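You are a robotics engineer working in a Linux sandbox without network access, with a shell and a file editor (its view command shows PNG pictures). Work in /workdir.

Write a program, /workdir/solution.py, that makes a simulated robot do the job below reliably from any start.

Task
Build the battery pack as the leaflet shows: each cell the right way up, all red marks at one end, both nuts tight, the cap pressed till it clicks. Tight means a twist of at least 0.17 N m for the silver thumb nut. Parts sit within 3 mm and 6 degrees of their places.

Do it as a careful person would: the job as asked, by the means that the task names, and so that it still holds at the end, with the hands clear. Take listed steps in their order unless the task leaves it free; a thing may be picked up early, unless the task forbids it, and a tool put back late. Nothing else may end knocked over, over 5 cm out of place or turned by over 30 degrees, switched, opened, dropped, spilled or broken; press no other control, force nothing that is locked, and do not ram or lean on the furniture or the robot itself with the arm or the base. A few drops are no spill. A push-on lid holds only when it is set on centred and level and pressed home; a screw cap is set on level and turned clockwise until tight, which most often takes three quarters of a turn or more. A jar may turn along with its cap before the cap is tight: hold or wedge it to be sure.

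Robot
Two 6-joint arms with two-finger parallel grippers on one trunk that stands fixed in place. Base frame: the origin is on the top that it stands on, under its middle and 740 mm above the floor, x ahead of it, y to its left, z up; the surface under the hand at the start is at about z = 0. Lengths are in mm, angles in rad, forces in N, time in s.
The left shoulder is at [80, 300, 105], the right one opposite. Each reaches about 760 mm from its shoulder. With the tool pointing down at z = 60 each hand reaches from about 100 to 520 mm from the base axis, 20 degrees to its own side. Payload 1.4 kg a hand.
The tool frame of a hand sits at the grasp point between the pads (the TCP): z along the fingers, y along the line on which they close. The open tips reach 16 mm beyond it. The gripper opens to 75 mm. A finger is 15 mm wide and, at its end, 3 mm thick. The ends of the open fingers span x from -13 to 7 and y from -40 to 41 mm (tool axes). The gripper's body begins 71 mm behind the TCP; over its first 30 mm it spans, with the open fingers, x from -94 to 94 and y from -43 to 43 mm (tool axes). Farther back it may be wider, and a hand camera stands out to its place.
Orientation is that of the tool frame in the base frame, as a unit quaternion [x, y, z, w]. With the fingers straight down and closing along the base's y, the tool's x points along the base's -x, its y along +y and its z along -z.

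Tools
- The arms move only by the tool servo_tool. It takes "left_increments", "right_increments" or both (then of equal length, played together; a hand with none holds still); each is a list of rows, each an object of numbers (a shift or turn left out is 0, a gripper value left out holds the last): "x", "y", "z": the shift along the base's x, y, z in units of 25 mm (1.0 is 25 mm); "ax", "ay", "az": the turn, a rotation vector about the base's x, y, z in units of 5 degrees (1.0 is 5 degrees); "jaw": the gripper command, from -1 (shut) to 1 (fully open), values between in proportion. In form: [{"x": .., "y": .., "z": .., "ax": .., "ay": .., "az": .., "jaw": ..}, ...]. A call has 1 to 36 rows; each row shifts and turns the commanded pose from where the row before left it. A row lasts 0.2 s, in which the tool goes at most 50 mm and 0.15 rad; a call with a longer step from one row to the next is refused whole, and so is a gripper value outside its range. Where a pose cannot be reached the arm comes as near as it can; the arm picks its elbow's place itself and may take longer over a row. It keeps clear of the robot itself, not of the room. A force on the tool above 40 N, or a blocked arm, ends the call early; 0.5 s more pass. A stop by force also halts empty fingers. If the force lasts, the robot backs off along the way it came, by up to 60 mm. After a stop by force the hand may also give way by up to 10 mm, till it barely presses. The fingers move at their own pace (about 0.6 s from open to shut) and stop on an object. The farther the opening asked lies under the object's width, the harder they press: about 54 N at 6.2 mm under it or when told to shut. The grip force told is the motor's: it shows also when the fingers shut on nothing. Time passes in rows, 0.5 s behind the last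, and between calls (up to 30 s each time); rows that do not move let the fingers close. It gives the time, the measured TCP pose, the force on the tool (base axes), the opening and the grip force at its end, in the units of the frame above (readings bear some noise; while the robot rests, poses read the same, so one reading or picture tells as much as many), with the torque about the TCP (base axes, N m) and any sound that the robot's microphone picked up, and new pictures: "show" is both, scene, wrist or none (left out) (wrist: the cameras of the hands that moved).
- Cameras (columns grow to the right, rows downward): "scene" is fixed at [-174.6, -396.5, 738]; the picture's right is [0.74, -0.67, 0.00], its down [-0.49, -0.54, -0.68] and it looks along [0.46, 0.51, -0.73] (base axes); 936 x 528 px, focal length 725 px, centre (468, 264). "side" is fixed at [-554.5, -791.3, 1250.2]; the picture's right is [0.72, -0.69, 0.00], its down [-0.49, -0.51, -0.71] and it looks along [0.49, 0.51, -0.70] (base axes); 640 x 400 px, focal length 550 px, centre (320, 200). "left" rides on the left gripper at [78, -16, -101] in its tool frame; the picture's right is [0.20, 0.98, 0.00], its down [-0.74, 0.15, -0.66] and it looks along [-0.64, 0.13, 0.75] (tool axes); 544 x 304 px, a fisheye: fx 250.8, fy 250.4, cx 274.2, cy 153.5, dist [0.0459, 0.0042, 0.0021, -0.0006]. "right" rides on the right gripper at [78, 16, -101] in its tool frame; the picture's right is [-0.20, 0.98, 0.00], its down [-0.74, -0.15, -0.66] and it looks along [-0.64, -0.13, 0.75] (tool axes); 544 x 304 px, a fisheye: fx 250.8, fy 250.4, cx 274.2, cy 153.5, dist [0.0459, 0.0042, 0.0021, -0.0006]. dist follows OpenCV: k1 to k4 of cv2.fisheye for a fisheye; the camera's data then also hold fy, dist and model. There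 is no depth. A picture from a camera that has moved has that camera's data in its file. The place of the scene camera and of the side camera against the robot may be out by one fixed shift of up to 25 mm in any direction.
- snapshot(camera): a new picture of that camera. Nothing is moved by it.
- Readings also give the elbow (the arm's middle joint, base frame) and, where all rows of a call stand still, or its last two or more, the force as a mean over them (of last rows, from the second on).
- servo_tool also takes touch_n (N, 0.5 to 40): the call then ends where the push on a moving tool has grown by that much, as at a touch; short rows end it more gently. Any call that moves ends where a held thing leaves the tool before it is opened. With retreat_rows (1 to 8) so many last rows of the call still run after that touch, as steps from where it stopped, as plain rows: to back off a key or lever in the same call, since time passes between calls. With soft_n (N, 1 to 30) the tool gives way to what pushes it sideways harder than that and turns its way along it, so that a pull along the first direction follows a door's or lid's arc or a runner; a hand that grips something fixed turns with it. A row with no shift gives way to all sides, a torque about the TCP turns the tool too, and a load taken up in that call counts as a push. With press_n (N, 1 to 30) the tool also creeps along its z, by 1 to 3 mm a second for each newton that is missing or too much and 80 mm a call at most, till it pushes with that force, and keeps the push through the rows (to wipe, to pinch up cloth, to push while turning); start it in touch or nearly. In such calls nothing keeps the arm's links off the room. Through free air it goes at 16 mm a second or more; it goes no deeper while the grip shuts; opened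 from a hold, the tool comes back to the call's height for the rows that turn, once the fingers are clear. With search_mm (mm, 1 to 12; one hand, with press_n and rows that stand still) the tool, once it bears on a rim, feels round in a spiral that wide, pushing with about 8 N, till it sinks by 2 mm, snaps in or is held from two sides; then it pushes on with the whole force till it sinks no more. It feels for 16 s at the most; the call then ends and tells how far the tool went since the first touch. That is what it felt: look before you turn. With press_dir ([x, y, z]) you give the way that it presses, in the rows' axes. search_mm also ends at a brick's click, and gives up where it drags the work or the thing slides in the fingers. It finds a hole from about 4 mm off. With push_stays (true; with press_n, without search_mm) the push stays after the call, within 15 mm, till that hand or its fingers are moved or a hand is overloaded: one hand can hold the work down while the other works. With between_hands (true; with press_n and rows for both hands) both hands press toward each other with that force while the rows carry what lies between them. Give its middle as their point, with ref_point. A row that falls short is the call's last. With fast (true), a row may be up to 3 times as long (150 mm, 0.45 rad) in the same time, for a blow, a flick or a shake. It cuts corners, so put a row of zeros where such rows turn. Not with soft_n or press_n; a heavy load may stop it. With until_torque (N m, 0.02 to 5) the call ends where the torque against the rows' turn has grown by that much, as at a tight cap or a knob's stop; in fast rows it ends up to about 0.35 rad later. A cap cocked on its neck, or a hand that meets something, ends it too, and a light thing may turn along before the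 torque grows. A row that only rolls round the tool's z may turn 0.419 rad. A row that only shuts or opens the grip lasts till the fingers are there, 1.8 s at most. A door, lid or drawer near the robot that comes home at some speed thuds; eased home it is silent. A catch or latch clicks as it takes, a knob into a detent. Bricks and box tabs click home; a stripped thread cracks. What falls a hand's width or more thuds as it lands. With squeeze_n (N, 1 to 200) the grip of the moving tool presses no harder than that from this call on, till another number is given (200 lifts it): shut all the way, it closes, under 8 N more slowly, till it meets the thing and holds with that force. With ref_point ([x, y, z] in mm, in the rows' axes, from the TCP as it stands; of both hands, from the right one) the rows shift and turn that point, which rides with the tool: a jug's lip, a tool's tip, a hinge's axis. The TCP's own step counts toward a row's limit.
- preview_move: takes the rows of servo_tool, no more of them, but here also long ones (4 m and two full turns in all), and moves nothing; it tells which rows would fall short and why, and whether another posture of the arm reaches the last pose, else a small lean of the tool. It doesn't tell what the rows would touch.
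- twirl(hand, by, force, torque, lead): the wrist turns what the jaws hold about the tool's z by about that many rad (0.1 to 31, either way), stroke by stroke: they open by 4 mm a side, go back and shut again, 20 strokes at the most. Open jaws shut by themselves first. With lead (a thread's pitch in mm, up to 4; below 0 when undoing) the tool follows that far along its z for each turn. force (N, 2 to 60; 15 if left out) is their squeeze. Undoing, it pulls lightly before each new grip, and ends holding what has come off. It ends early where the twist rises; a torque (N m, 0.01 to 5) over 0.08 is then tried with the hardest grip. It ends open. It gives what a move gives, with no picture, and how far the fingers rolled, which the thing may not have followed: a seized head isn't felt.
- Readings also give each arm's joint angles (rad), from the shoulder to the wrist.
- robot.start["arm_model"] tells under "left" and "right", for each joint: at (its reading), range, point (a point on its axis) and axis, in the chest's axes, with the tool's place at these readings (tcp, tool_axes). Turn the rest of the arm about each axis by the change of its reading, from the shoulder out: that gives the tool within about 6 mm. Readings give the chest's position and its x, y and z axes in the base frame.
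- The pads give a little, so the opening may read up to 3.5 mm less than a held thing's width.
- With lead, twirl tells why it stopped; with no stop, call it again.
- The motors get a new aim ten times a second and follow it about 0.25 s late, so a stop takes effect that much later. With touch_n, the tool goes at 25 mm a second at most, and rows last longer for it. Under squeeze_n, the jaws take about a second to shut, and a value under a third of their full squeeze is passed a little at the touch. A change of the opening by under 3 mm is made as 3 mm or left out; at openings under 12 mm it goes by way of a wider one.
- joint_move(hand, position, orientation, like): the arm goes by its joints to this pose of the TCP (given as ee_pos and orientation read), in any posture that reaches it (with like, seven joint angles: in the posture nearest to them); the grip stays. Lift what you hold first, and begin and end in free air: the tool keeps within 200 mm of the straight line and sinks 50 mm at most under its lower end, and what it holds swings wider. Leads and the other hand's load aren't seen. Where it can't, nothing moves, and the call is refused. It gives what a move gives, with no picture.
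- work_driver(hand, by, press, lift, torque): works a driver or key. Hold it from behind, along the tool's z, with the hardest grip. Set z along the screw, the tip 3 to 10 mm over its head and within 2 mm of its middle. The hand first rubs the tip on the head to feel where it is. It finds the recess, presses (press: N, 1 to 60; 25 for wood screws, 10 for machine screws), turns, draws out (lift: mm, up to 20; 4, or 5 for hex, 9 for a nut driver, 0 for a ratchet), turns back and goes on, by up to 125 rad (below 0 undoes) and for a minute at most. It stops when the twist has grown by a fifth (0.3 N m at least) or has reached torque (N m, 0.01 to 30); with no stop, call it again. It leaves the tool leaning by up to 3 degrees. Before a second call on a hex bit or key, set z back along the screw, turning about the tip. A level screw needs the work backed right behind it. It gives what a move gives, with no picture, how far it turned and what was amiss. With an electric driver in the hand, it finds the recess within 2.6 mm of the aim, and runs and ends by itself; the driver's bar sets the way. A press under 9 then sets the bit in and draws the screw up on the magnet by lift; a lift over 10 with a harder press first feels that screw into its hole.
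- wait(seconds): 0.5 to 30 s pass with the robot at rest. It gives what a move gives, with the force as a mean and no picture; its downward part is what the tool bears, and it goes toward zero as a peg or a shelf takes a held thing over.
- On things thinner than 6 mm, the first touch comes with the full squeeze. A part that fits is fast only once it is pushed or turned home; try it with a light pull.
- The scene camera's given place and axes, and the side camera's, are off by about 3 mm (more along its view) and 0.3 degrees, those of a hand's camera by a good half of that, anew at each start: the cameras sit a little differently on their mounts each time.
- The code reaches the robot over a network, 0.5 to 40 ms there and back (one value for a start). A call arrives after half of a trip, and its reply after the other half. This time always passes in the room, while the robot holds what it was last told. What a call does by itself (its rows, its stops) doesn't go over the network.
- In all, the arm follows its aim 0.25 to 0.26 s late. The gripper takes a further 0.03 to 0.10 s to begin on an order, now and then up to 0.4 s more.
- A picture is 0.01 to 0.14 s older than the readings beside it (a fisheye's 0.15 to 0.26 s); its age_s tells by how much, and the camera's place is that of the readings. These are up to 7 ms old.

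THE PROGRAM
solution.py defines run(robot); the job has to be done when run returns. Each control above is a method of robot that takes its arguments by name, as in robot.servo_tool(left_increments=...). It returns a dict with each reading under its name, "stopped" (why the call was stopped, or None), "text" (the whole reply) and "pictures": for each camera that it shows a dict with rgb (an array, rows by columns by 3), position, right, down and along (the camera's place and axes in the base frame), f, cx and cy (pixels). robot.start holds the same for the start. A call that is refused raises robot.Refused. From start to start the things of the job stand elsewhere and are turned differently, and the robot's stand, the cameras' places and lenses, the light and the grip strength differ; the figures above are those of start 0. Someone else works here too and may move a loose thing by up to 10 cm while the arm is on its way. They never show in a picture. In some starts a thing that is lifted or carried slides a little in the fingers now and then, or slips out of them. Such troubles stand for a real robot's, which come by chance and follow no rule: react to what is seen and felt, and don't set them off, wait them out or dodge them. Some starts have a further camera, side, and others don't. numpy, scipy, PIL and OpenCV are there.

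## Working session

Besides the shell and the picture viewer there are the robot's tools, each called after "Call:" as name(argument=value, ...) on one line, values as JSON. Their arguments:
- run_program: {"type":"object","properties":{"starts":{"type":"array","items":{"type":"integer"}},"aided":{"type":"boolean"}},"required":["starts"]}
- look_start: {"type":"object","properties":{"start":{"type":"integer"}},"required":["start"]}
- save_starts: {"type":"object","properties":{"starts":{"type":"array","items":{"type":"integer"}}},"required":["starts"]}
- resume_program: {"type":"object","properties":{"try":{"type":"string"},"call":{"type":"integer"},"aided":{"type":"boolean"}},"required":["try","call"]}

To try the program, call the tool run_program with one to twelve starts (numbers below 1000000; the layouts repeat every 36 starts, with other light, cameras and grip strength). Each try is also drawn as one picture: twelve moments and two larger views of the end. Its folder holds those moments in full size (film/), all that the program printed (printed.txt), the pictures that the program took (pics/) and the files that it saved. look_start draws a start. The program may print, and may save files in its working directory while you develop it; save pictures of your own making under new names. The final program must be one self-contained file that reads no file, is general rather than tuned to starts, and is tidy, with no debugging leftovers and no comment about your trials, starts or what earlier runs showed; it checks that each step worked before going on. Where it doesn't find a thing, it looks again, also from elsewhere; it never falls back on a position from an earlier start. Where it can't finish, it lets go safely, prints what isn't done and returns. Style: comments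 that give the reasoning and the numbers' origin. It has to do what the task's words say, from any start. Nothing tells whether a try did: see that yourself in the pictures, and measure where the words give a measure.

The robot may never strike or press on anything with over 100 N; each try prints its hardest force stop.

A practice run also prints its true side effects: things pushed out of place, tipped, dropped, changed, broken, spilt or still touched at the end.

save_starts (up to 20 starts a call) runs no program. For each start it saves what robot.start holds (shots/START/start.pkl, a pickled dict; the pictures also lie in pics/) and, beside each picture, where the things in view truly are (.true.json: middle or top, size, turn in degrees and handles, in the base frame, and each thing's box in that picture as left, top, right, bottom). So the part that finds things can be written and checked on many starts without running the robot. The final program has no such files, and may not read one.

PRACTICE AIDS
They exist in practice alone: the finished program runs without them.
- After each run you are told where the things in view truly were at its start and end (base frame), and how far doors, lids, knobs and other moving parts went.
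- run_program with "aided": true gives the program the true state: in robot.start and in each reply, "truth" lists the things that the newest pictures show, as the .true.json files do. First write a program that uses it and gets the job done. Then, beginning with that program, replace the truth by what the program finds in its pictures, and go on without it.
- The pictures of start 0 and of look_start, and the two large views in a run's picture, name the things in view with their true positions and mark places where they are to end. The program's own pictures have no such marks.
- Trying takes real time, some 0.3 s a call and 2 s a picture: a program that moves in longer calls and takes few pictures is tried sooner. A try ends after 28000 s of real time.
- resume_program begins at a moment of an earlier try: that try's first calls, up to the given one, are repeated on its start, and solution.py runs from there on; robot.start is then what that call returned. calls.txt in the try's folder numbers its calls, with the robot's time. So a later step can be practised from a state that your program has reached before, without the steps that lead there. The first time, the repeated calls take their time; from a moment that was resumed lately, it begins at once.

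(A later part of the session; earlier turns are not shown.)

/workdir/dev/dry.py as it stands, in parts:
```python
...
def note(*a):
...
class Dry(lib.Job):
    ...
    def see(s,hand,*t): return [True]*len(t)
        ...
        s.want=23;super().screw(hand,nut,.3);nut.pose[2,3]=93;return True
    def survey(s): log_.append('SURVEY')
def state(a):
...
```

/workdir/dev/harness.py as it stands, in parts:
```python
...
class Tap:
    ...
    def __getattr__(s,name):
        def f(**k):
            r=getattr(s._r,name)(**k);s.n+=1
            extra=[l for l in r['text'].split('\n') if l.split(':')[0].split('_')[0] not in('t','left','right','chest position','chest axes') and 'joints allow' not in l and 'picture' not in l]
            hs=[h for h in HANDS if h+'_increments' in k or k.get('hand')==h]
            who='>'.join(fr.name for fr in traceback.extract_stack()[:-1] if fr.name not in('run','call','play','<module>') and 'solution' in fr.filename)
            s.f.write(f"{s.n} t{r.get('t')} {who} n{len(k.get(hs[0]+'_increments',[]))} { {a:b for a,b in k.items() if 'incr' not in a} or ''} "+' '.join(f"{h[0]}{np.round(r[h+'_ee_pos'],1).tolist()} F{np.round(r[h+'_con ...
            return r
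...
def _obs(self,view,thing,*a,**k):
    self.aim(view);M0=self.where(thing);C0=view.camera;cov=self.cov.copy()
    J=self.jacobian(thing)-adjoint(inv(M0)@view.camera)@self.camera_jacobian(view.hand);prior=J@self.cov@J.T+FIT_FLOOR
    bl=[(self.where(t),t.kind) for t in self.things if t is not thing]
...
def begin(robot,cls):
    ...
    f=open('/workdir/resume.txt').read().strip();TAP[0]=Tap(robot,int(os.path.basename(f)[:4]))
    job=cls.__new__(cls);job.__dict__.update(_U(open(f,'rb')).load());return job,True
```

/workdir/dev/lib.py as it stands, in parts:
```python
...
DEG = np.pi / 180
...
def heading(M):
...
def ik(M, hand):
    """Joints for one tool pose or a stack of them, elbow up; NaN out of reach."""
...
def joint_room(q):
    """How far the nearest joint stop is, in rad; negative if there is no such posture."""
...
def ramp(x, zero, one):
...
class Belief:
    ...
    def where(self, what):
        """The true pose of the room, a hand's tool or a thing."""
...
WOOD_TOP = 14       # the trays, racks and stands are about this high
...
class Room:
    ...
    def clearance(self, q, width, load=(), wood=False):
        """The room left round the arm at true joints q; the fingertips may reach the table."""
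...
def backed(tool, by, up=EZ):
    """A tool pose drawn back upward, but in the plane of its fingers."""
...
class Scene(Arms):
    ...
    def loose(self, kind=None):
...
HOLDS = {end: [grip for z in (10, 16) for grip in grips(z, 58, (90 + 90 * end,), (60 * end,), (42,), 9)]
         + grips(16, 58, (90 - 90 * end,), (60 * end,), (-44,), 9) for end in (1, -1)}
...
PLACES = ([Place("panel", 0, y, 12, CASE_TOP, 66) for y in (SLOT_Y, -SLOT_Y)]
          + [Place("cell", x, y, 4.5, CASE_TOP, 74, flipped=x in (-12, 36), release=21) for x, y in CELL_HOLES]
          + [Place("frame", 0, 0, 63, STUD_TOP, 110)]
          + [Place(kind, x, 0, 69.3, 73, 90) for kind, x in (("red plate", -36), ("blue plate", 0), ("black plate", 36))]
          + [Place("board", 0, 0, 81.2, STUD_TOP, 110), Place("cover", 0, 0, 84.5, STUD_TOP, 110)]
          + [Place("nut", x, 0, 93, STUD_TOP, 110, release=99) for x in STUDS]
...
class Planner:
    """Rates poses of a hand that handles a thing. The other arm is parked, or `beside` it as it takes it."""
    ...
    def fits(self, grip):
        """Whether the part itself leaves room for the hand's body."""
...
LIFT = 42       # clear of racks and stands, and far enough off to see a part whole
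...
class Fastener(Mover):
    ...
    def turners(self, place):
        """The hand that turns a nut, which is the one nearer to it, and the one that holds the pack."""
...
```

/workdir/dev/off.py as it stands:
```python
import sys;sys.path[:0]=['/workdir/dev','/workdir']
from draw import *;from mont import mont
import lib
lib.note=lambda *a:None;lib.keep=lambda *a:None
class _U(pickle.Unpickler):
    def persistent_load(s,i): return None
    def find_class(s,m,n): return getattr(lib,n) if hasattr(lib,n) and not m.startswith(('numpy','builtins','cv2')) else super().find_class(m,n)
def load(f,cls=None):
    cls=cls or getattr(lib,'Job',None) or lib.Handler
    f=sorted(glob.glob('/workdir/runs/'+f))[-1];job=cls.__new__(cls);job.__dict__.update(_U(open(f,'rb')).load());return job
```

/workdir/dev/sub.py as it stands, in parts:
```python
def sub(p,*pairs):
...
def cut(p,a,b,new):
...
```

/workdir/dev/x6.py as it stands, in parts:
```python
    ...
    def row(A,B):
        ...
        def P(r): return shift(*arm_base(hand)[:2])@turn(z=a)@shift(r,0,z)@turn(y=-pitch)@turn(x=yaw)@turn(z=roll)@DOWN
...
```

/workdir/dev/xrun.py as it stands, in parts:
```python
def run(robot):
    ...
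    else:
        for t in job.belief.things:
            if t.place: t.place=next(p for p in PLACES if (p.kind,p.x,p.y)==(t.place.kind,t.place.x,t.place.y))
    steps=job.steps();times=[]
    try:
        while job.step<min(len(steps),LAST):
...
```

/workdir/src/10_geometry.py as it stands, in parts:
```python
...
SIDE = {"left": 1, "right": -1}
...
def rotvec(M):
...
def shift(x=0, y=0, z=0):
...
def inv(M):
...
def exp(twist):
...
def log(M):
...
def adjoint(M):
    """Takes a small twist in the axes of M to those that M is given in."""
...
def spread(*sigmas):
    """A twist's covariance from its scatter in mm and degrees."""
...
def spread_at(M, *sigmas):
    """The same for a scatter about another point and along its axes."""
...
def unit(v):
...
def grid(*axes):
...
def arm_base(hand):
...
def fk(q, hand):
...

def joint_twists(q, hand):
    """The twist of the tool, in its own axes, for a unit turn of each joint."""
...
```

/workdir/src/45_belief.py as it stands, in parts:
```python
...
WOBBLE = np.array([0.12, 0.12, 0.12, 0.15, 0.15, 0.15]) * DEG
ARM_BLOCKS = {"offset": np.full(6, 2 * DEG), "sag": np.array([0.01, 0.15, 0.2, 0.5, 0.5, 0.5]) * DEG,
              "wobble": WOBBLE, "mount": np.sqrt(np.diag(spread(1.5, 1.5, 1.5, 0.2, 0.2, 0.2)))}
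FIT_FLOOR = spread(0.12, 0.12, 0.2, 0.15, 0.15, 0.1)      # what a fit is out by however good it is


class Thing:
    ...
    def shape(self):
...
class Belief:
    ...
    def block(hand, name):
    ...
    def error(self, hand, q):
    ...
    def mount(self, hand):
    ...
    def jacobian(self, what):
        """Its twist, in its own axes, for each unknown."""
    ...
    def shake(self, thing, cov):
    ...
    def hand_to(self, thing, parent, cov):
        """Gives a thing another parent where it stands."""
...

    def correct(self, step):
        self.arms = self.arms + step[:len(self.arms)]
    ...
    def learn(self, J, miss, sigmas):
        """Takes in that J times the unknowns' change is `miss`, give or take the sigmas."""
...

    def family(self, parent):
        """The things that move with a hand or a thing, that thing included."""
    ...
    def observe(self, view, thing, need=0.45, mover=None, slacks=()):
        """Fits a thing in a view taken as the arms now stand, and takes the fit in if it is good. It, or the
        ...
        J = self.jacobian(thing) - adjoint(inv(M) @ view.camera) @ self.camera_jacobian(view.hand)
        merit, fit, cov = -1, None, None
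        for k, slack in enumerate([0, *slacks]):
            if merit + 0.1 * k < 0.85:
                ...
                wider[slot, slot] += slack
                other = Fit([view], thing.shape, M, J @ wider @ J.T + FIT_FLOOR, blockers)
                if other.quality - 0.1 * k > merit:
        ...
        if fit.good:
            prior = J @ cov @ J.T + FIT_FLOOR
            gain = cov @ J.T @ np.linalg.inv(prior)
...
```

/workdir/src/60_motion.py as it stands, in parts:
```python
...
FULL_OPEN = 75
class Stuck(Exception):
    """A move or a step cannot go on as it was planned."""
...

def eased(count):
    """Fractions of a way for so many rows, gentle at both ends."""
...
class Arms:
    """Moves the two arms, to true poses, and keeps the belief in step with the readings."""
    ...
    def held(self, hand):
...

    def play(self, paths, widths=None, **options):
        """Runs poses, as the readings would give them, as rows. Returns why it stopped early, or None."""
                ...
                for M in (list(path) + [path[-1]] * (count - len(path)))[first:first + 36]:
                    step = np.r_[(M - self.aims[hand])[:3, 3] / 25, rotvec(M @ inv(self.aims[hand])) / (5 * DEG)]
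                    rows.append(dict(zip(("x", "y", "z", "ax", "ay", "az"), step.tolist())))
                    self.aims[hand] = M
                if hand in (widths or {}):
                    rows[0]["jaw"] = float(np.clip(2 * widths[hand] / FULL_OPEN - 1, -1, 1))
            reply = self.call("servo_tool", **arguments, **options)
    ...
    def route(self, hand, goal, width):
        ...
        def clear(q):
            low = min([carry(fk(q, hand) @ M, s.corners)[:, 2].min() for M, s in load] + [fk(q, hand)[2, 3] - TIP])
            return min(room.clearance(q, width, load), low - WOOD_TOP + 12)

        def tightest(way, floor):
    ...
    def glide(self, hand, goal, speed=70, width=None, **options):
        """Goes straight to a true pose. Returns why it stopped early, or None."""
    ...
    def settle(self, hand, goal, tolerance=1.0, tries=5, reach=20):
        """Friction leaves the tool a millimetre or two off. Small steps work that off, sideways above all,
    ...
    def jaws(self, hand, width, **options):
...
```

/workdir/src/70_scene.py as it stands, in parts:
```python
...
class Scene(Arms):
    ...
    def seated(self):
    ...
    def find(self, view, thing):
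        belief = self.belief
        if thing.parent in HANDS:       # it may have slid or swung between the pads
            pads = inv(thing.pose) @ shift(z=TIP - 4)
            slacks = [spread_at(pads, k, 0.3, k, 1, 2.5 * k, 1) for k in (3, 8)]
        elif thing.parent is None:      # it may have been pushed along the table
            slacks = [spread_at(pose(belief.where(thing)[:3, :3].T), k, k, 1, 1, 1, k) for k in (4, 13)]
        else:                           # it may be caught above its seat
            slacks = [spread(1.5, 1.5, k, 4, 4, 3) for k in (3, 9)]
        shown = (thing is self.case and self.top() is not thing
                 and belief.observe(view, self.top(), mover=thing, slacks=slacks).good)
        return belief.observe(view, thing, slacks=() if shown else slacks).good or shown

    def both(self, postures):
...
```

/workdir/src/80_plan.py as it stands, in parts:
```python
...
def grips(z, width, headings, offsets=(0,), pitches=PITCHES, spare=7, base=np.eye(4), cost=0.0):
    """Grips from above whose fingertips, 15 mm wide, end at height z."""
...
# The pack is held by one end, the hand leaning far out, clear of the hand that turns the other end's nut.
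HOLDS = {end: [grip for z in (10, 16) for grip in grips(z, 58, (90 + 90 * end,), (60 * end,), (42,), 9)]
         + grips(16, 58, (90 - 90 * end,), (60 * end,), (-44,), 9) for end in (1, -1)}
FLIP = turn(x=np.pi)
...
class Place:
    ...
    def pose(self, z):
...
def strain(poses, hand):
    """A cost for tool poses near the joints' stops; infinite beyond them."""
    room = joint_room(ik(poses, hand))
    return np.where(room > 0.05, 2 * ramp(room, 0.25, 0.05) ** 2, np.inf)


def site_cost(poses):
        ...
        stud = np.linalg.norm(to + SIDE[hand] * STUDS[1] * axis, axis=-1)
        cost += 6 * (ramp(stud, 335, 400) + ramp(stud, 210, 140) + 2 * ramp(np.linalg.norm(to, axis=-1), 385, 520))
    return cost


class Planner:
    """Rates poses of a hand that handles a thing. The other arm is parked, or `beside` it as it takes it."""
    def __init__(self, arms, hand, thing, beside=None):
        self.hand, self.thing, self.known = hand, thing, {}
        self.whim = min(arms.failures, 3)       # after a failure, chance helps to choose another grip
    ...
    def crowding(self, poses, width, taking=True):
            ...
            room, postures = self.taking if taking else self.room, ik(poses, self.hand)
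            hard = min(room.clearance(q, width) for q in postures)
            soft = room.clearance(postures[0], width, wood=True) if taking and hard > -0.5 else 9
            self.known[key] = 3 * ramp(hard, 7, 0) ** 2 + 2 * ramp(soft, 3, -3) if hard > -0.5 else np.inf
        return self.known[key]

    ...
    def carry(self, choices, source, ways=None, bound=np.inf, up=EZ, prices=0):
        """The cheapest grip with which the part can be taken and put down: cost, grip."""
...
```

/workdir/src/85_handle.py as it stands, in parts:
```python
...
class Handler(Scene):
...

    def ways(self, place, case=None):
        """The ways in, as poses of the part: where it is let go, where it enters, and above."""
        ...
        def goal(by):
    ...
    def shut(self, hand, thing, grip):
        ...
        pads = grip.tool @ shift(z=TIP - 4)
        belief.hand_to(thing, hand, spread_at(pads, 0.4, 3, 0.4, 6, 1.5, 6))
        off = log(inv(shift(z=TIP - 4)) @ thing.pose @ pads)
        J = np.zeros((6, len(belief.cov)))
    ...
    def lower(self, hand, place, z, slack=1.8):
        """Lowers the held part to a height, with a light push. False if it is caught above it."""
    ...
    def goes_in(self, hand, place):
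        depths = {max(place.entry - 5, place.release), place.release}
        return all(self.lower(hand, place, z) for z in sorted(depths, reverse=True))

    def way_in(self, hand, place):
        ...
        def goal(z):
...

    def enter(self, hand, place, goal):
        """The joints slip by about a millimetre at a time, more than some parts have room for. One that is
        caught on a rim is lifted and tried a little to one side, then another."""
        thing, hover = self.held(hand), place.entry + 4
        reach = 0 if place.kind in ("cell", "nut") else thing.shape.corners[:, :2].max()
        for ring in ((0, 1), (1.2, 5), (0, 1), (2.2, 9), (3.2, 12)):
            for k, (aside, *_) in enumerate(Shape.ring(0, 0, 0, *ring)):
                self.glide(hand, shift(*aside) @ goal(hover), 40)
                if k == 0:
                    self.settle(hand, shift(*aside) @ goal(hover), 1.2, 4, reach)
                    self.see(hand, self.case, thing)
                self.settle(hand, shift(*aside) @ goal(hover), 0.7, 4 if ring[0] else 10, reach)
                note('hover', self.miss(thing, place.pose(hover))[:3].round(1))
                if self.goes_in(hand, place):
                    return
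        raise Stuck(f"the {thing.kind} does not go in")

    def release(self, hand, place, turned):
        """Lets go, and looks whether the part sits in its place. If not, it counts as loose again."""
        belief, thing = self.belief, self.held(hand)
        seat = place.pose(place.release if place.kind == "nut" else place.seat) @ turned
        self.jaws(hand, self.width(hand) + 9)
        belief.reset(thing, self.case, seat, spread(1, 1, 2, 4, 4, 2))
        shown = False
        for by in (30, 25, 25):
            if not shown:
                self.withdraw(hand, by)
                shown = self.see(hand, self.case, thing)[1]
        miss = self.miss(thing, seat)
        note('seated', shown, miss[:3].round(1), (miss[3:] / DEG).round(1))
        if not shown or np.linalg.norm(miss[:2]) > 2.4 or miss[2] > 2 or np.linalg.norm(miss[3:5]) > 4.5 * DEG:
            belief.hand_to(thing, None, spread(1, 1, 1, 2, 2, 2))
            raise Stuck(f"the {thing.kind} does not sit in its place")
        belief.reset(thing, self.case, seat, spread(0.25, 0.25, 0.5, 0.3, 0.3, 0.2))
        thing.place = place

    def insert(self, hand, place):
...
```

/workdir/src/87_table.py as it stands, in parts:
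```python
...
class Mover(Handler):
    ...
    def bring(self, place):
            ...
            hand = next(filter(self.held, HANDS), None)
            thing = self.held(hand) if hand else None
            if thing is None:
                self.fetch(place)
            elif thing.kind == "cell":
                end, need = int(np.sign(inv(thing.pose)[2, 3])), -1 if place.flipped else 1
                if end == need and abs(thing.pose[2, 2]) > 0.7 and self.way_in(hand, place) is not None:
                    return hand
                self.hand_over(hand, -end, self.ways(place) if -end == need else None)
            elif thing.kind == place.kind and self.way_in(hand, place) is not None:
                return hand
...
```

```bash
cd /workdir && grep "# site\|# relocate\|# set down" runs/037_start*/trace.txt | cut -c10-90; cat > /tmp/a.py <<'EOF'
from off import *
np.set_printoptions(precision=1,suppress=True,linewidth=170)
for f in ('s19','s21'):
  j=load(f'037_start5/keep/*_{f}.pkl');b=j.belief;C=b.where(j.case);print(C[:3,3],heading(C)/DEG,[(t.kind,b.where(t)[:3,3]) for t in j.loose()])
  for place in PLACES[16:18]:
    hand,holder=j.turners(place);P=Planner(j,holder,j.case)
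    for g in HOLDS[-np.sign(place.x)]:
        ps=np.array([backed(C@g.tool,by) for by in(0,15,LIFT)]);q=ik(ps,holder)
        print(place.x,holder,joint_room(q).round(2).tolist(),(q[0]/DEG).round(),P.fits(g),[round(P.room.clearance(x,g.open),1) for x in q] if joint_room(q).min()>-.5 else '')
EOF
./py /tmp/a.py; sed -n '1340,1362p' runs/037_start5/trace.txt | sed 's/attempt>//;s/fit>insert>//;s/, /,/g;s/goes_in>goes_in><genexpr>>//' | cut -c1-200; sed -n '296,311p' runs/037_start9/trace.txt | sed 's/attempt>//;s/fit>insert>//;s/, /,/g;s/goes_in>goes_in><genexpr>>//' | cut -c1-200
```

```text
start0/trace.txt:   # site 25.4 8.9
start0/trace.txt:   # relocate nut left 0.8 pitch 8 [-4.  0. 20.]
start0/trace.txt:   # set down [380.  20.   0.] -90
start0/trace.txt:   # relocate cap left 0.69 pitch 0 [ 2. -0. 20.]
start0/trace.txt:   # set down [100.  80.   0.] 180
start0/trace.txt:   # relocate case left 7.59 pitch 16 [ 6. -0. 36.]
start0/trace.txt:   # set down [262. -60.   0.] 90
start0/trace.txt:   # relocate nut left 0 pitch 26 [-4. -1. 20.]
start0/trace.txt:   # set down [240. 380.   0.] -60
start4/trace.txt:   # site 6.7 0.5
start4/trace.txt:   # relocate case left 0.79 pitch 16 [-6.  0. 36.]
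start4/trace.txt:   # set down [286.   0.   0.] -90
start5/trace.txt:   # site 20.4 1.6
start5/trace.txt:   # relocate nut left 0.74 pitch 0 [-2.  0. 19.]
start5/trace.txt:   # set down [120. 100.   0.] -120
start5/trace.txt:   # relocate nut left 1.25 pitch 0 [-1.  1. 19.]
start5/trace.txt:   # site 20.4 0.8
start5/trace.txt:   # relocate nut left 1.36 pitch 8 [ 3.  3. 20.]
start5/trace.txt:   # set down [180. 280.   0.] -150
start5/trace.txt:   # relocate case right 0.59 pitch 16 [ 8.  0. 36.]
start5/trace.txt:   # set down [166. -48.   0.] 75
start5/trace.txt:   # relocate black plate left 5.68 pitch 42 [ -0. -12.  20.]
start5/trace.txt:   # set down [300. -40.   0.] -150
start5/trace.txt:   # relocate board right 0.81 pitch 0 [ 2. -0. 14.]
start5/trace.txt:   # set down [380. -60.   0.] 180
start9/trace.txt:   # site 12.8 1.9
start9/trace.txt:   # relocate case left 1.71 pitch 16 [ 6. -0. 36.]
start9/trace.txt:   # set down [250. -36.   0.] 90
[167.7 -50.4   0. ] 76.57329992200755 [('cap', array([246.4, -85.8,   0.7])), ('nut', array([177.7, 277. ,   0.8]))]
-60 left [0.62, 0.66, 0.74] [-55.  -6.  50.  16. -30.  40.] True [18.0, 18.0, 18.0]
-60 left [0.63, 0.67, 0.76] [-55.  -7.  49.  17. -30.  40.] True [18.0, 18.0, 18.0]
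-60 left [-0.15, -0.15, -0.15] [ -41.   -4.   63.    7.  -38. -126.] True [np.float64(11.8), 18.0, 18.0]
60 right [0.23, 0.29, 0.39] [ 55. -45.  72.  24.  14. -17.] False [np.float64(-11.2), np.float64(-11.3), np.float64(-12.3)]
60 right [0.25, 0.31, 0.42] [ 55. -46.  70.  25.  14. -17.] False [np.float64(-11.6), np.float64(-11.5), np.float64(-13.3)]
60 right [-0.49, -0.49, -0.49] [ 34. -68.  87.  36.  28. 146.] True [np.float64(-39.0), np.float64(-37.1), np.float64(-17.4)]
[167.2 -51.    0. ] 76.58556578280604 [('cap', array([246.4, -85.8,   0.7]))]
-60 left [0.62, 0.66, 0.74] [-55.  -6.  50.  15. -30.  40.] False [18.0, 18.0, 18.0]
-60 left [0.63, 0.67, 0.75] [-55.  -7.  49.  17. -30.  40.] False [18.0, 18.0, 18.0]
-60 left [-0.15, -0.15, -0.15] [ -42.   -4.   63.    7.  -38. -127.] True [np.float64(11.9), 18.0, 18.0]
60 right [0.23, 0.29, 0.39] [ 55. -45.  72.  24.  14. -16.] False [np.float64(-7.0), np.float64(-7.1), np.float64(-7.9)]
60 right [0.25, 0.31, 0.41] [ 55. -46.  71.  26.  14. -16.] True [np.float64(-7.1), np.float64(-7.0), np.float64(-8.8)]
60 right [-0.49, -0.49, -0.49] [ 34. -69.  87.  37.  28. 146.] True [np.float64(-38.9), np.float64(-35.2), np.float64(-17.4)]
   # height 2.2
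819 t1133.0 fit>bring>fetch><genexpr>>put_aside>relocate>set_down>jaws n2  r[376.8,-45.7,18.9] F[2,2,3] w69.0  
820 t1134.3 fit>bring>fetch><genexpr>>put_aside>relocate>set_down>withdraw>glide n4  r[372.7,-48.4,54.5] F[-1,0,0] w69.0  
821 t1135.0 fit>bring>fetch><genexpr>>put_aside>relocate>set_down>see>look n1 {'show': 'wrist'} r[372.8,-48.3,54.4] F[0,2,-1] w69.0  
   # fit221 r board q0.89 n161 ok d[1.0,2.1,-0.7] [0.1,-0.2,0.1] sd[2.7,2.6,1.0]
   # plan board left 0.28 pitch 16 [ 6. -0. 15.]
822 t1138.6 fit>bring>fetch>park>travel n13  r[270.1,-345.0,234.0] F[1,1,2] w69.0  
823 t1142.8 fit>bring>fetch>take>close_in>travel n17  l[375.2,-42.5,60.1] F[0,1,0] w74.6  
824 t1143.6 fit>bring>fetch>take>close_in>see>look n1 {'show': 'wrist'} l[375.3,-42.4,60.1] F[0,2,-1] w74.6  
   # fit222 l board q0.83 n150 ok d[2.0,0.1,-2.4] [-0.2,-0.3,-0.0] sd[1.6,1.6,1.5]
825 t1144.5 fit>bring>fetch>take>close_in>glide n2  l[373.3,-43.4,36.2] F[3,-3,2] w74.6  
826 t1145.3 fit>bring>fetch>take>close_in>see>look n1 {'show': 'wrist'} l[373.3,-43.3,36.0] F[0,0,0] w74.6  
   # fit223 l board q0.76 n164 ok d[-0.3,-0.0,-0.7] [-0.1,-0.2,-0.0] sd[0.8,0.8,0.9]
827 t1146.4 fit>bring>fetch>take>close_in>glide n3  l[373.9,-44.0,20.7] F[2,0,0] w74.6  
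828 t1147.2 fit>bring>fetch>take>close_in>settle n1  l[373.8,-44.1,16.7] F[1,-2,3] w74.6  
829 t1147.9 fit>bring>fetch>take>close_in>settle n1  l[374.3,-43.5,16.7] F[0,2,1] w74.6  
   # grip miss [ 0.1  0.2 -1.2]
830 t1149.5 fit>bring>fetch>take>shut>jaws n2  l[375.1,-44.1,16.9] F[-2,2,2] w56.8  
   # width 56.8 of 58
831 t1151.4 fit>bring>fetch>take>withdraw>glide n4  l[374.4,-42.7,56.7] F[0,-1,1] w0.0 stopped in row 4 (left hand): the held thing left the tool; the commanded pose is now the measured one stopped in
   # FAILED the board slipped from the fingers
832 t1152.6 back_off>jaws n2  l[374.4,-42.4,57.2] F[0,1,0] w11.9  
833 t1153.9 back_off>withdraw>glide n4  l[372.7,-42.1,101.3] F[3,-3,1] w11.9  
   # fit54 r cell q0.76 n74 ok d[0.6,1.0,1.1] [0.5,0.2,-0.0] sd[3.4,3.2,4.3]
169 t282.8 fit>bring>fetch>take>close_in>glide n2  r[222.0,89.9,55.6] F[0,0,1] w31.7  
170 t283.5 fit>bring>fetch>take>close_in>see>look n1 {'show': 'wrist'} r[221.4,89.1,55.5] F[0,-1,0] w31.7  
   # fit55 r cell q0.79 n74 ok d[0.6,0.3,0.7] [0.2,0.3,-0.0] sd[1.5,0.9,1.1]
171 t284.8 fit>bring>fetch>take>close_in>glide n3  r[223.0,89.8,38.0] F[-2,-6,0] w31.7  
172 t285.5 fit>bring>fetch>take>close_in>settle n1  r[224.2,89.7,34.6] F[-2,-4,0] w31.7  
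   # grip miss [-0.9 -0.2 -1.1]
173 t286.6 fit>bring>fetch>take>shut>jaws n2  r[224.2,89.7,34.8] F[0,0,1] w16.8  
   # width 16.8 of 18
174 t287.9 fit>bring>fetch>take>withdraw>glide n4  r[222.9,89.1,74.3] F[1,0,0] w16.8  
175 t288.6 fit>bring>fetch>take>see>look n1 {'show': 'wrist'} r[222.9,89.2,74.2] F[0,0,-1] w16.8  
   # fit56 r cell q0.88 n32 ok d[0.2,-0.0,0.4] [0.0,0.1,-0.0] sd[1.4,0.7,1.0]
   # show [294. -11. 205.] [-0.2  0.9  0.3] 0.3
176 t295.4 fit>bring>hand_over>travel n16  r[254.7,77.0,115.8] F[1,2,1] w0.0 stopped in row 6 (right hand): the held thing left the tool; the commanded pose is now the measured one stopped in row 6 (r
   # FAILED the cell slipped from the fingers
177 t296.6 back_off>jaws n2  r[255.0,76.5,116.0] F[0,0,0] w12.0  
```

```bash
cd /workdir && grep -h "lower 69" runs/037_start*/trace.txt | sed 's/.*\[//;s/\]//' | awk '{printf "(%s %s %s) ",$1,$2,$3}'; echo; for s in 0 4 5 9; do awk '/STEP/{printf "%s ",n;n=0} /# hover/{n++}' runs/037_start$s/trace.txt; echo; done; cat > /tmp/e2.py <<'EOF'
from sub import *
# --- own body
sub('10_geometry.py',('''def joint_twists(''','''# The robot stops a hand that comes near its own arm. These balls (tool axes: x, y, z, radius), kept off the
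# axes of upper arm and base, give that limit within about 10 mm, as preview_move tells it.
HAND_BALLS = np.array([(0, 40, -15, 60), (0, -40, -15, 60), (-45, 38, -65, 78), (-45, -38, -65, 78), (81, 0, -116, 68)])


def own_gap(M, q, hand):
    """How far the hand is from that limit, for one tool pose and its joints or stacks of them."""
    balls = HAND_BALLS[:, :3] @ np.swapaxes(M[..., :3, :3], -1, -2) + M[..., None, :3, 3] - arm_base(hand)
    out = np.stack([np.cos(q[..., :1]), np.sin(q[..., :1]), 0 * q[..., :1]], -1)
    upper = np.sin(q[..., 1:2, None]) * out + np.cos(q[..., 1:2, None]) * (0, 0, 1)
    along = np.clip(((balls - 20 * out) * upper).sum(-1, keepdims=True), 0, 264)
    to_arm = np.linalg.norm(balls - 20 * out - along * upper, axis=-1)
    to_base = np.linalg.norm(balls - np.clip(balls, (0, 0, -76), 0), axis=-1) - 8
    return np.nan_to_num((np.minimum(to_arm, to_base) - HAND_BALLS[:, 3]).min(-1), nan=-99)


def joint_twists('''))
sub('80_plan.py',('''    room = joint_room(ik(poses, hand))
    return np.where(room > 0.05, 2 * ramp(room, 0.25, 0.05) ** 2, np.inf)
''','''    q = ik(poses, hand)
    room, own = joint_room(q), own_gap(poses, q, hand)
    return np.where((room > 0.05) & (own > -20), 2 * ramp(room, 0.25, 0.05) ** 2 + 4 * ramp(own, 30, -20) ** 2, np.inf)
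'''),
('''A cost for tool poses near the joints' stops; infinite beyond them.''','''A cost for tool poses near the joints' stops or the arm's own body; infinite beyond them.'''),
('''        cost += 6 * (ramp(stud, 335, 400) + ramp(stud, 210, 140) + 2 * ramp(np.linalg.norm(to, axis=-1), 385, 520))
''','''        cost += 6 * (ramp(stud, 335, 400) + ramp(stud, 210, 140) + 2 * ramp(np.linalg.norm(to, axis=-1), 385, 520))
        holds = [np.where(end * poses[..., 1, 0] * SIDE[hand] > 0, strain(poses @ HOLDS[end][0].tool, hand), 9)
                 for end in HOLDS]
        cost += 1.5 * np.min(holds, 0)
'''),
('''HOLDS = {end: [grip for z in (10, 16) for grip in grips(z, 58, (90 + 90 * end,), (60 * end,), (42,), 9)]
         + grips(16, 58, (90 - 90 * end,), (60 * end,), (-44,), 9) for end in (1, -1)}''',
'''HOLDS = {end: [grip for z in (14, 8) for heading, pitches in ((90 + 90 * end, (46, 42, 54)), (90 - 90 * end, (-44, -54)))
               for grip in grips(z, 58, (heading,), (60 * end,), pitches, 9)] for end in (1, -1)}'''),
('''        self.hand, self.thing, self.known = hand, thing, {}''','''        self.arms, self.hand, self.thing, self.known = arms, hand, thing, {}'''),
('''            hard = min(room.clearance(q, width) for q in postures)
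''','''            hard = min(room.clearance(q, width) for q in postures)
            if hard > -0.5 and own_gap(poses, postures, self.hand).min() < 35 and self.arms.balks(self.hand, poses, width):
                hard = -1
'''))
sub('60_motion.py',
('''            return min(room.clearance(q, width, load), low - WOOD_TOP + 12)
''','''            return min(room.clearance(q, width, load), low - WOOD_TOP + 12, own_gap(fk(q, hand), q, hand))
'''),
('''    def play(self, paths''','''    def balks(self, hand, poses, width):
        """Asks the robot whether it would stop the hand for its own body at true poses, or 5 mm nearer to it."""
        nearer = shift(*5 * unit(arm_base(hand) - poses[0, :3, 3])[:2])
        goals = np.array([q - self.belief.error(hand, q) for q in ik(nearer @ poses[::-1], hand)])
        path = [self.aims[hand]] + [fk(q, hand) for q in [*np.linspace(self.belief.joints[hand], goals[0], 9), *goals]]
        rows = [dict(row(a, b), jaw=jaw(width)) for a, b in zip(path, path[1:])]
        try:
            return "robot's body" in self.robot.preview_move(**{hand + "_increments": rows})["text"]
        except self.robot.Refused:
            return True

    def play(self, paths'''),
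('''                    step = np.r_[(M - self.aims[hand])[:3, 3] / 25, rotvec(M @ inv(self.aims[hand])) / (5 * DEG)]
                    rows.append(dict(zip(("x", "y", "z", "ax", "ay", "az"), step.tolist())))
''','''                    rows.append(row(self.aims[hand], M))
'''),
('''float(np.clip(2 * widths[hand] / FULL_OPEN - 1, -1, 1))''','''jaw(widths[hand])'''),
('''def eased(count):''','''def row(a, b):
    step = np.r_[(b - a)[:3, 3] / 25, rotvec(b @ inv(a)) / (5 * DEG)]
    return dict(zip(("x", "y", "z", "ax", "ay", "az"), step.tolist()))


def jaw(width):
    return float(np.clip(2 * width / FULL_OPEN - 1, -1, 1))


def eased(count):'''))
# --- bias of fits
sub('45_belief.py',
('''"wobble": WOBBLE, "mount": np.sqrt(np.diag(spread(1.5, 1.5, 1.5, 0.2, 0.2, 0.2)))}
FIT_FLOOR = spread(0.12, 0.12, 0.2, 0.15, 0.15, 0.1)      # what a fit is out by however good it is
''','''"wobble": WOBBLE, "mount": np.sqrt(np.diag(spread(1.5, 1.5, 1.5, 0.2, 0.2, 0.2))),
              "illusion": np.full(6, 0.01)}       # what all fits of a held part are out by alike


def fit_floor(shape, eye):
    """What a fit is out by however good it is. Light and blur make a part look some 0.2 mm larger or smaller,
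    which puts a small one well off along the line of sight."""
    size = shape.solids[0].radius
    depth = np.r_[0.2 / size * eye, 0, 0, 0]
    return spread(0.12, 0.12, 0.2, 0.1 + 10 / size, 0.1 + 10 / size, 0.1) + np.outer(depth, depth)
'''),
('''    def correct(self, step):''','''    def grasp(self, thing, hand, cov):
        self.hand_to(thing, hand, cov)
        rows = self.block(hand, "illusion")
        self.arms[rows] = self.cov[rows] = self.cov[:, rows] = 0
        self.cov[rows, rows] = fit_floor(thing.shape, (inv(thing.pose) @ self.mount(hand))[:3, 3])

    def correct(self, step):'''),
('''    def family(self''','''    def touch(self, thing, under, z):
        """Takes in that a thing's origin is at this height in the axes of another."""
        M = inv(self.where(under)) @ self.where(thing)
        J = self.jacobian(thing) - adjoint(inv(M)) @ self.jacobian(under)
        self.learn(M[2:3, :3] @ J[:3], [z - M[2, 3]], [0.25])

    def family(self'''),
('''        merit, fit, cov = -1, None, None
''','''        floor = fit_floor(thing.shape, carry(inv(M), view.camera[:3, 3]))
        if thing.parent == view.hand:
            rows = self.block(view.hand, "illusion")
            M, J[:, rows], floor = M @ exp(self.arms[rows]), np.eye(6), 0.1 * floor
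        merit, fit, cov = -1, None, None
'''),
('J @ wider @ J.T + FIT_FLOOR','J @ wider @ J.T + floor'),('prior = J @ cov @ J.T + FIT_FLOOR','prior = J @ cov @ J.T + floor'))
sub('70_scene.py',
('''            slacks = [spread_at(pads, k, 0.3, k, 1, 2.5 * k, 1) for k in (3, 8)]
''','''            slacks = [spread_at(pads, k, 0.3, k, 1, 2.5 * k, 1) for k in (3, 8)]
            belief.shake(thing, spread_at(pads, 0.15, 0.03, 0.15, 0.05, 0.5, 0.05))
'''),
('''        shown = (thing is self.case and self.top() is not thing
                 and belief.observe(view, self.top(), mover=thing, slacks=slacks).good)
        return belief.observe(view, thing, slacks=() if shown else slacks).good or shown
''','''        if thing is not self.case:
            return belief.observe(view, thing, slacks=slacks).good
        top = self.top()
        shown = top is not thing and belief.observe(view, top, mover=thing, slacks=slacks).good
        fit = belief.observe(view, thing, slacks=() if shown else slacks)
        # Cells hide much of the case, but show its place as well.
        cells = [t for t in self.seated() if t.kind == "cell" and top is thing and fit.count < 70]
        return shown or sum([belief.observe(view, cell, 0.6).good for cell in cells]) > 2 or fit.good
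'''))
sub('85_handle.py',
('''        belief = self.belief
        width = self.grasps[hand] = self.jaws(hand, 0)
''','''        belief, before = self.belief, self.belief.where(hand)
        width = self.grasps[hand] = self.jaws(hand, 0)
'''),
('''        belief.hand_to(thing, hand, spread_at(pads, 0.4, 3, 0.4, 6, 1.5, 6))
''','''        crept = adjoint(grip.tool) @ log(inv(before) @ belief.where(hand))
        belief.grasp(thing, hand, spread_at(pads, 0.4, 3, 0.4, 6, 1.5, 6) + 0.4 * np.outer(crept, crept))
        self.spoilt = None
'''),
('''    def ways(self, place''','''    spoilt = None       # a part whose grip has proved no good

    def ways(self, place'''),
('''        depths = {max(place.entry - 5, place.release), place.release}
        return all(self.lower(hand, place, z) for z in sorted(depths, reverse=True))
''','''        depths = [*np.arange(place.entry - 5, place.release + 3, -12), place.release]
        return all(self.lower(hand, place, z) for z in depths)
'''),
('''        if not shown or np.linalg.norm(miss[:2]) > 2.4 or miss[2] > 2 or np.linalg.norm(miss[3:5]) > 4.5 * DEG:''',
 '''        if not shown or np.linalg.norm(miss[:2]) > 2.7 or abs(miss[2]) > 2.7 or np.linalg.norm(miss[3:5]) > 5 * DEG:'''))
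cut('85_handle.py','    def enter(','    def release(','''    def enter(self, hand, place, goal):
        """The joints slip by about a millimetre at a time, more than some parts have room for. One that is caught
        on a rim is lifted and tried again, each time where the hole is likeliest after the tries so far."""
        thing, hover = self.held(hand), place.entry + 4
        reach = 0 if place.kind in ("cell", "nut") else thing.shape.corners[:, :2].max()
        offsets = grid(*[np.arange(-4, 4.1, 0.25)] * 2)
        odds, jammed = 1 / (2 + (offsets ** 2).sum(1)) ** 2, 0
        if place.entry - place.seat < 11:
            # Sight cannot tell so shallow a hole from its rim, so the part is first set on the rim on purpose.
            self.glide(hand, shift(*4.5 * self.belief.where(self.case)[:3, 1]) @ goal(hover), 40)
            self.see(hand, self.case, thing)
            if not self.lower(hand, place, place.entry - 4, 0):
                self.belief.touch(thing, self.case, place.entry - 0.4)      # the links flex by that much
                note('touch', self.miss(thing, place.pose(place.entry))[:3].round(1))
            self.glide(hand, shift(z=6) @ self.belief.where(hand), 40)
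        for k in range(24):
            aside = shift(*self.belief.where(self.case)[:2, :2] @ offsets[odds.argmax()])
            self.glide(hand, aside @ goal(hover), 40)
            if k % 3 == 0 or jammed:
                self.settle(hand, aside @ goal(hover), 1.2, 4, reach)
                self.see(hand, self.case, thing)
            if jammed > 2 or abs(self.width(hand) - self.grasps[hand]) > 2.5:
                break
            self.settle(hand, aside @ goal(hover), 0.7, 6, reach)
            note('hover', self.miss(thing, place.pose(hover))[:3].round(1))
            if self.goes_in(hand, place):
                return
            miss = self.miss(thing, place.pose(place.entry))
            jammed += miss[2] < -3
            odds *= 1 - 0.75 * np.exp(-((offsets - miss[:2]) ** 2).sum(1) / 0.8)
            self.glide(hand, shift(z=4 - miss[2]) @ self.belief.where(hand), 40)
        self.spoilt = thing
        raise Stuck(f"the {thing.kind} does not go in")

''')
sub('87_table.py',
('''            thing = self.held(hand) if hand else None
''','''            thing = self.held(hand) if hand else None
            fit = thing and thing.kind == place.kind and thing is not self.spoilt and self.way_in(hand, place) is not None
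'''),
(''' > 0.7 and self.way_in(hand, place) is not None:''',''' > 0.7 and fit:'''),
('''            elif thing.kind == place.kind and self.way_in(hand, place) is not None:''','''            elif fit:'''))
sub('/workdir/dev/harness.py',('prior=J@self.cov@J.T+FIT_FLOOR','prior=J@self.cov@J.T+fit_floor(thing.shape,carry(inv(M0),C0[:3,3]))'),
("""            r=getattr(s._r,name)(**k);s.n+=1
""","""            r=getattr(s._r,name)(**k);s.n+=1
            if name=='preview_move': s.f.write(f"{s.n} preview {r['text'][:150]}\\n");return r
"""),
("""job.__dict__.update(_U(open(f,'rb')).load());return job,True""","""job.__dict__.update(_U(open(f,'rb')).load());upgrade(job);return job,True
def upgrade(job):
    for t in job.belief.things:
        if t.place: t.place=next(p for p in PLACES if (p.kind,p.x,p.y)==(t.place.kind,t.place.x,t.place.y))
    b=job.belief
    if len(b.arms)==48:
        b.arms=np.insert(b.arms,[24]*6+[48]*6,0)
        for ax in (0,1): b.cov=np.insert(b.cov,[24]*6+[48]*6,0,ax)
        for i in [*range(24,30),*range(54,60)]: b.cov[i,i]=1e-4
        for t in b.things: t.slot=slice(t.slot.start+12,t.slot.stop+12)"""))
sub('/workdir/dev/xrun.py',("""    else:
        for t in job.belief.things:
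            if t.place: t.place=next(p for p in PLACES if (p.kind,p.x,p.y)==(t.place.kind,t.place.x,t.place.y))
""",""))
sub('/workdir/dev/off.py',("job.__dict__.update(_U(open(f,'rb')).load());return job","job.__dict__.update(_U(open(f,'rb')).load());upgrade(job);return job\n_s=open('/workdir/dev/harness.py').read();exec(_s[_s.index('def upgrade'):])\nlib.Arms.balks=lambda s,h,P,w:own_gap(P,ik(P,h),h).min()<3"))
sub('/workdir/dev/dry.py',("    def survey(s)","    def lower(s,hand,place,z,slack=1.8): return super().lower(hand,place,z,slack) or True\n    def survey(s)"))
EOF
./py /tmp/e2.py && python3 build.py dev/harness.py dev/xrun.py dev/all.py && rm -rf cache/[0-9]*.pkl && time ./py dev/dry.py 037_start5 037_start9 2>&1 | cut -c1-1200
```

```text
(2.3 -1.2 3.9) (2.1 -2.8 4.1) (3.2 -0.7 3.9) (1.8 0.2 4.) (-0.7 -0.8 -0.) (-0.3 -0. 0.1) (-1.9 -0.2 4.4) (1.1 -2.4 3.6) (0.9 -0.6 1.2) (-0.8 -0.3 3.2) (-2.8 1.8 3.6) (-1.4 -0.4 3.7) (-0.4 0. 3.5) (1.7 -0.3 0.5) (0.5 -0.4 -0.3) (0. 0.1 1.1) (3.1 0. 4.) (4.3 -1.8 4.2) (4.3 0.6 4.) (0.9 1.3 0.9) (4.2 -0.7 3.) (2.8 -1.1 3.3) (1.3 0.2 0.9) (2.4 0.3 3.6) (1.9 -0.4 3.6) (1.8 1. 3.9) (0.3 1.9 0.2) (0.2 0.8 4.1) (0.9 -1.7 3.8) (2.3 -0.5 4.2) (1.6 0.2 3.9) (-1.2 0.4 0.2) (0.9 -1.1 3.8) (1.1 -1. 0.4) (-1.1 -1.7 3.2) (-0.7 -2.4 3.5) (-0.7 -0.7 3.3) (-0.9 0.7 1.5) 
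 0 0 1 1 1 1 1 1 1 2 1 1 1 5 1 3 1 1 
 0 0 1 1 1 1 1 1 1 1 1 1 1 5 1 1 1 1 1 0 
 0 0 1 1 1 1 2 1 1 1 1 1 36 4 3 4 1 1 1 0 1 
 0 0 1 1 1 1 1 1 1 1 1 1 1 5 2 4 1 
2374 lines
== 037_start5 case [342.   6.] 3 missing [] cpu 92 sim 670
1:site 33.9 1.6; 1:relocate nut left 0.79 pitch 0 [-2.  0. 19.]; 1:set down [140. 120.   0.] -90; 1:relocate nut left 1.33 pitch 0 [ 1.  1. 19.]; 1:set down [220. 300.   0.] -120; 1:relocate case left 0.69 pitch 16 [-6.  0. 36.]; 1:set down [166. -36.   0.] -90; 15:FAILED no hand can get at the black plate; 15:SURVEY; 15:FAILED no hand can get at the black plate; 15:GAVE UP put in the black plate at x 36, y 0 of the case; 17:relocate cover right 1.69 pitch 12 [16.  0. 18.]; 17:set down [340. -40.   0.] -30
== 037_start9 case [318. -82.] 93 missing [] cpu 89 sim 660
1:site 12.8 1.9; 1:relocate case left 1.71 pitch 16 [ 6. -0. 36.]; 1:set down [250. -36.   0.] 90
real	3m1.413s
user	3m7.267s
sys	0m0.142s
```

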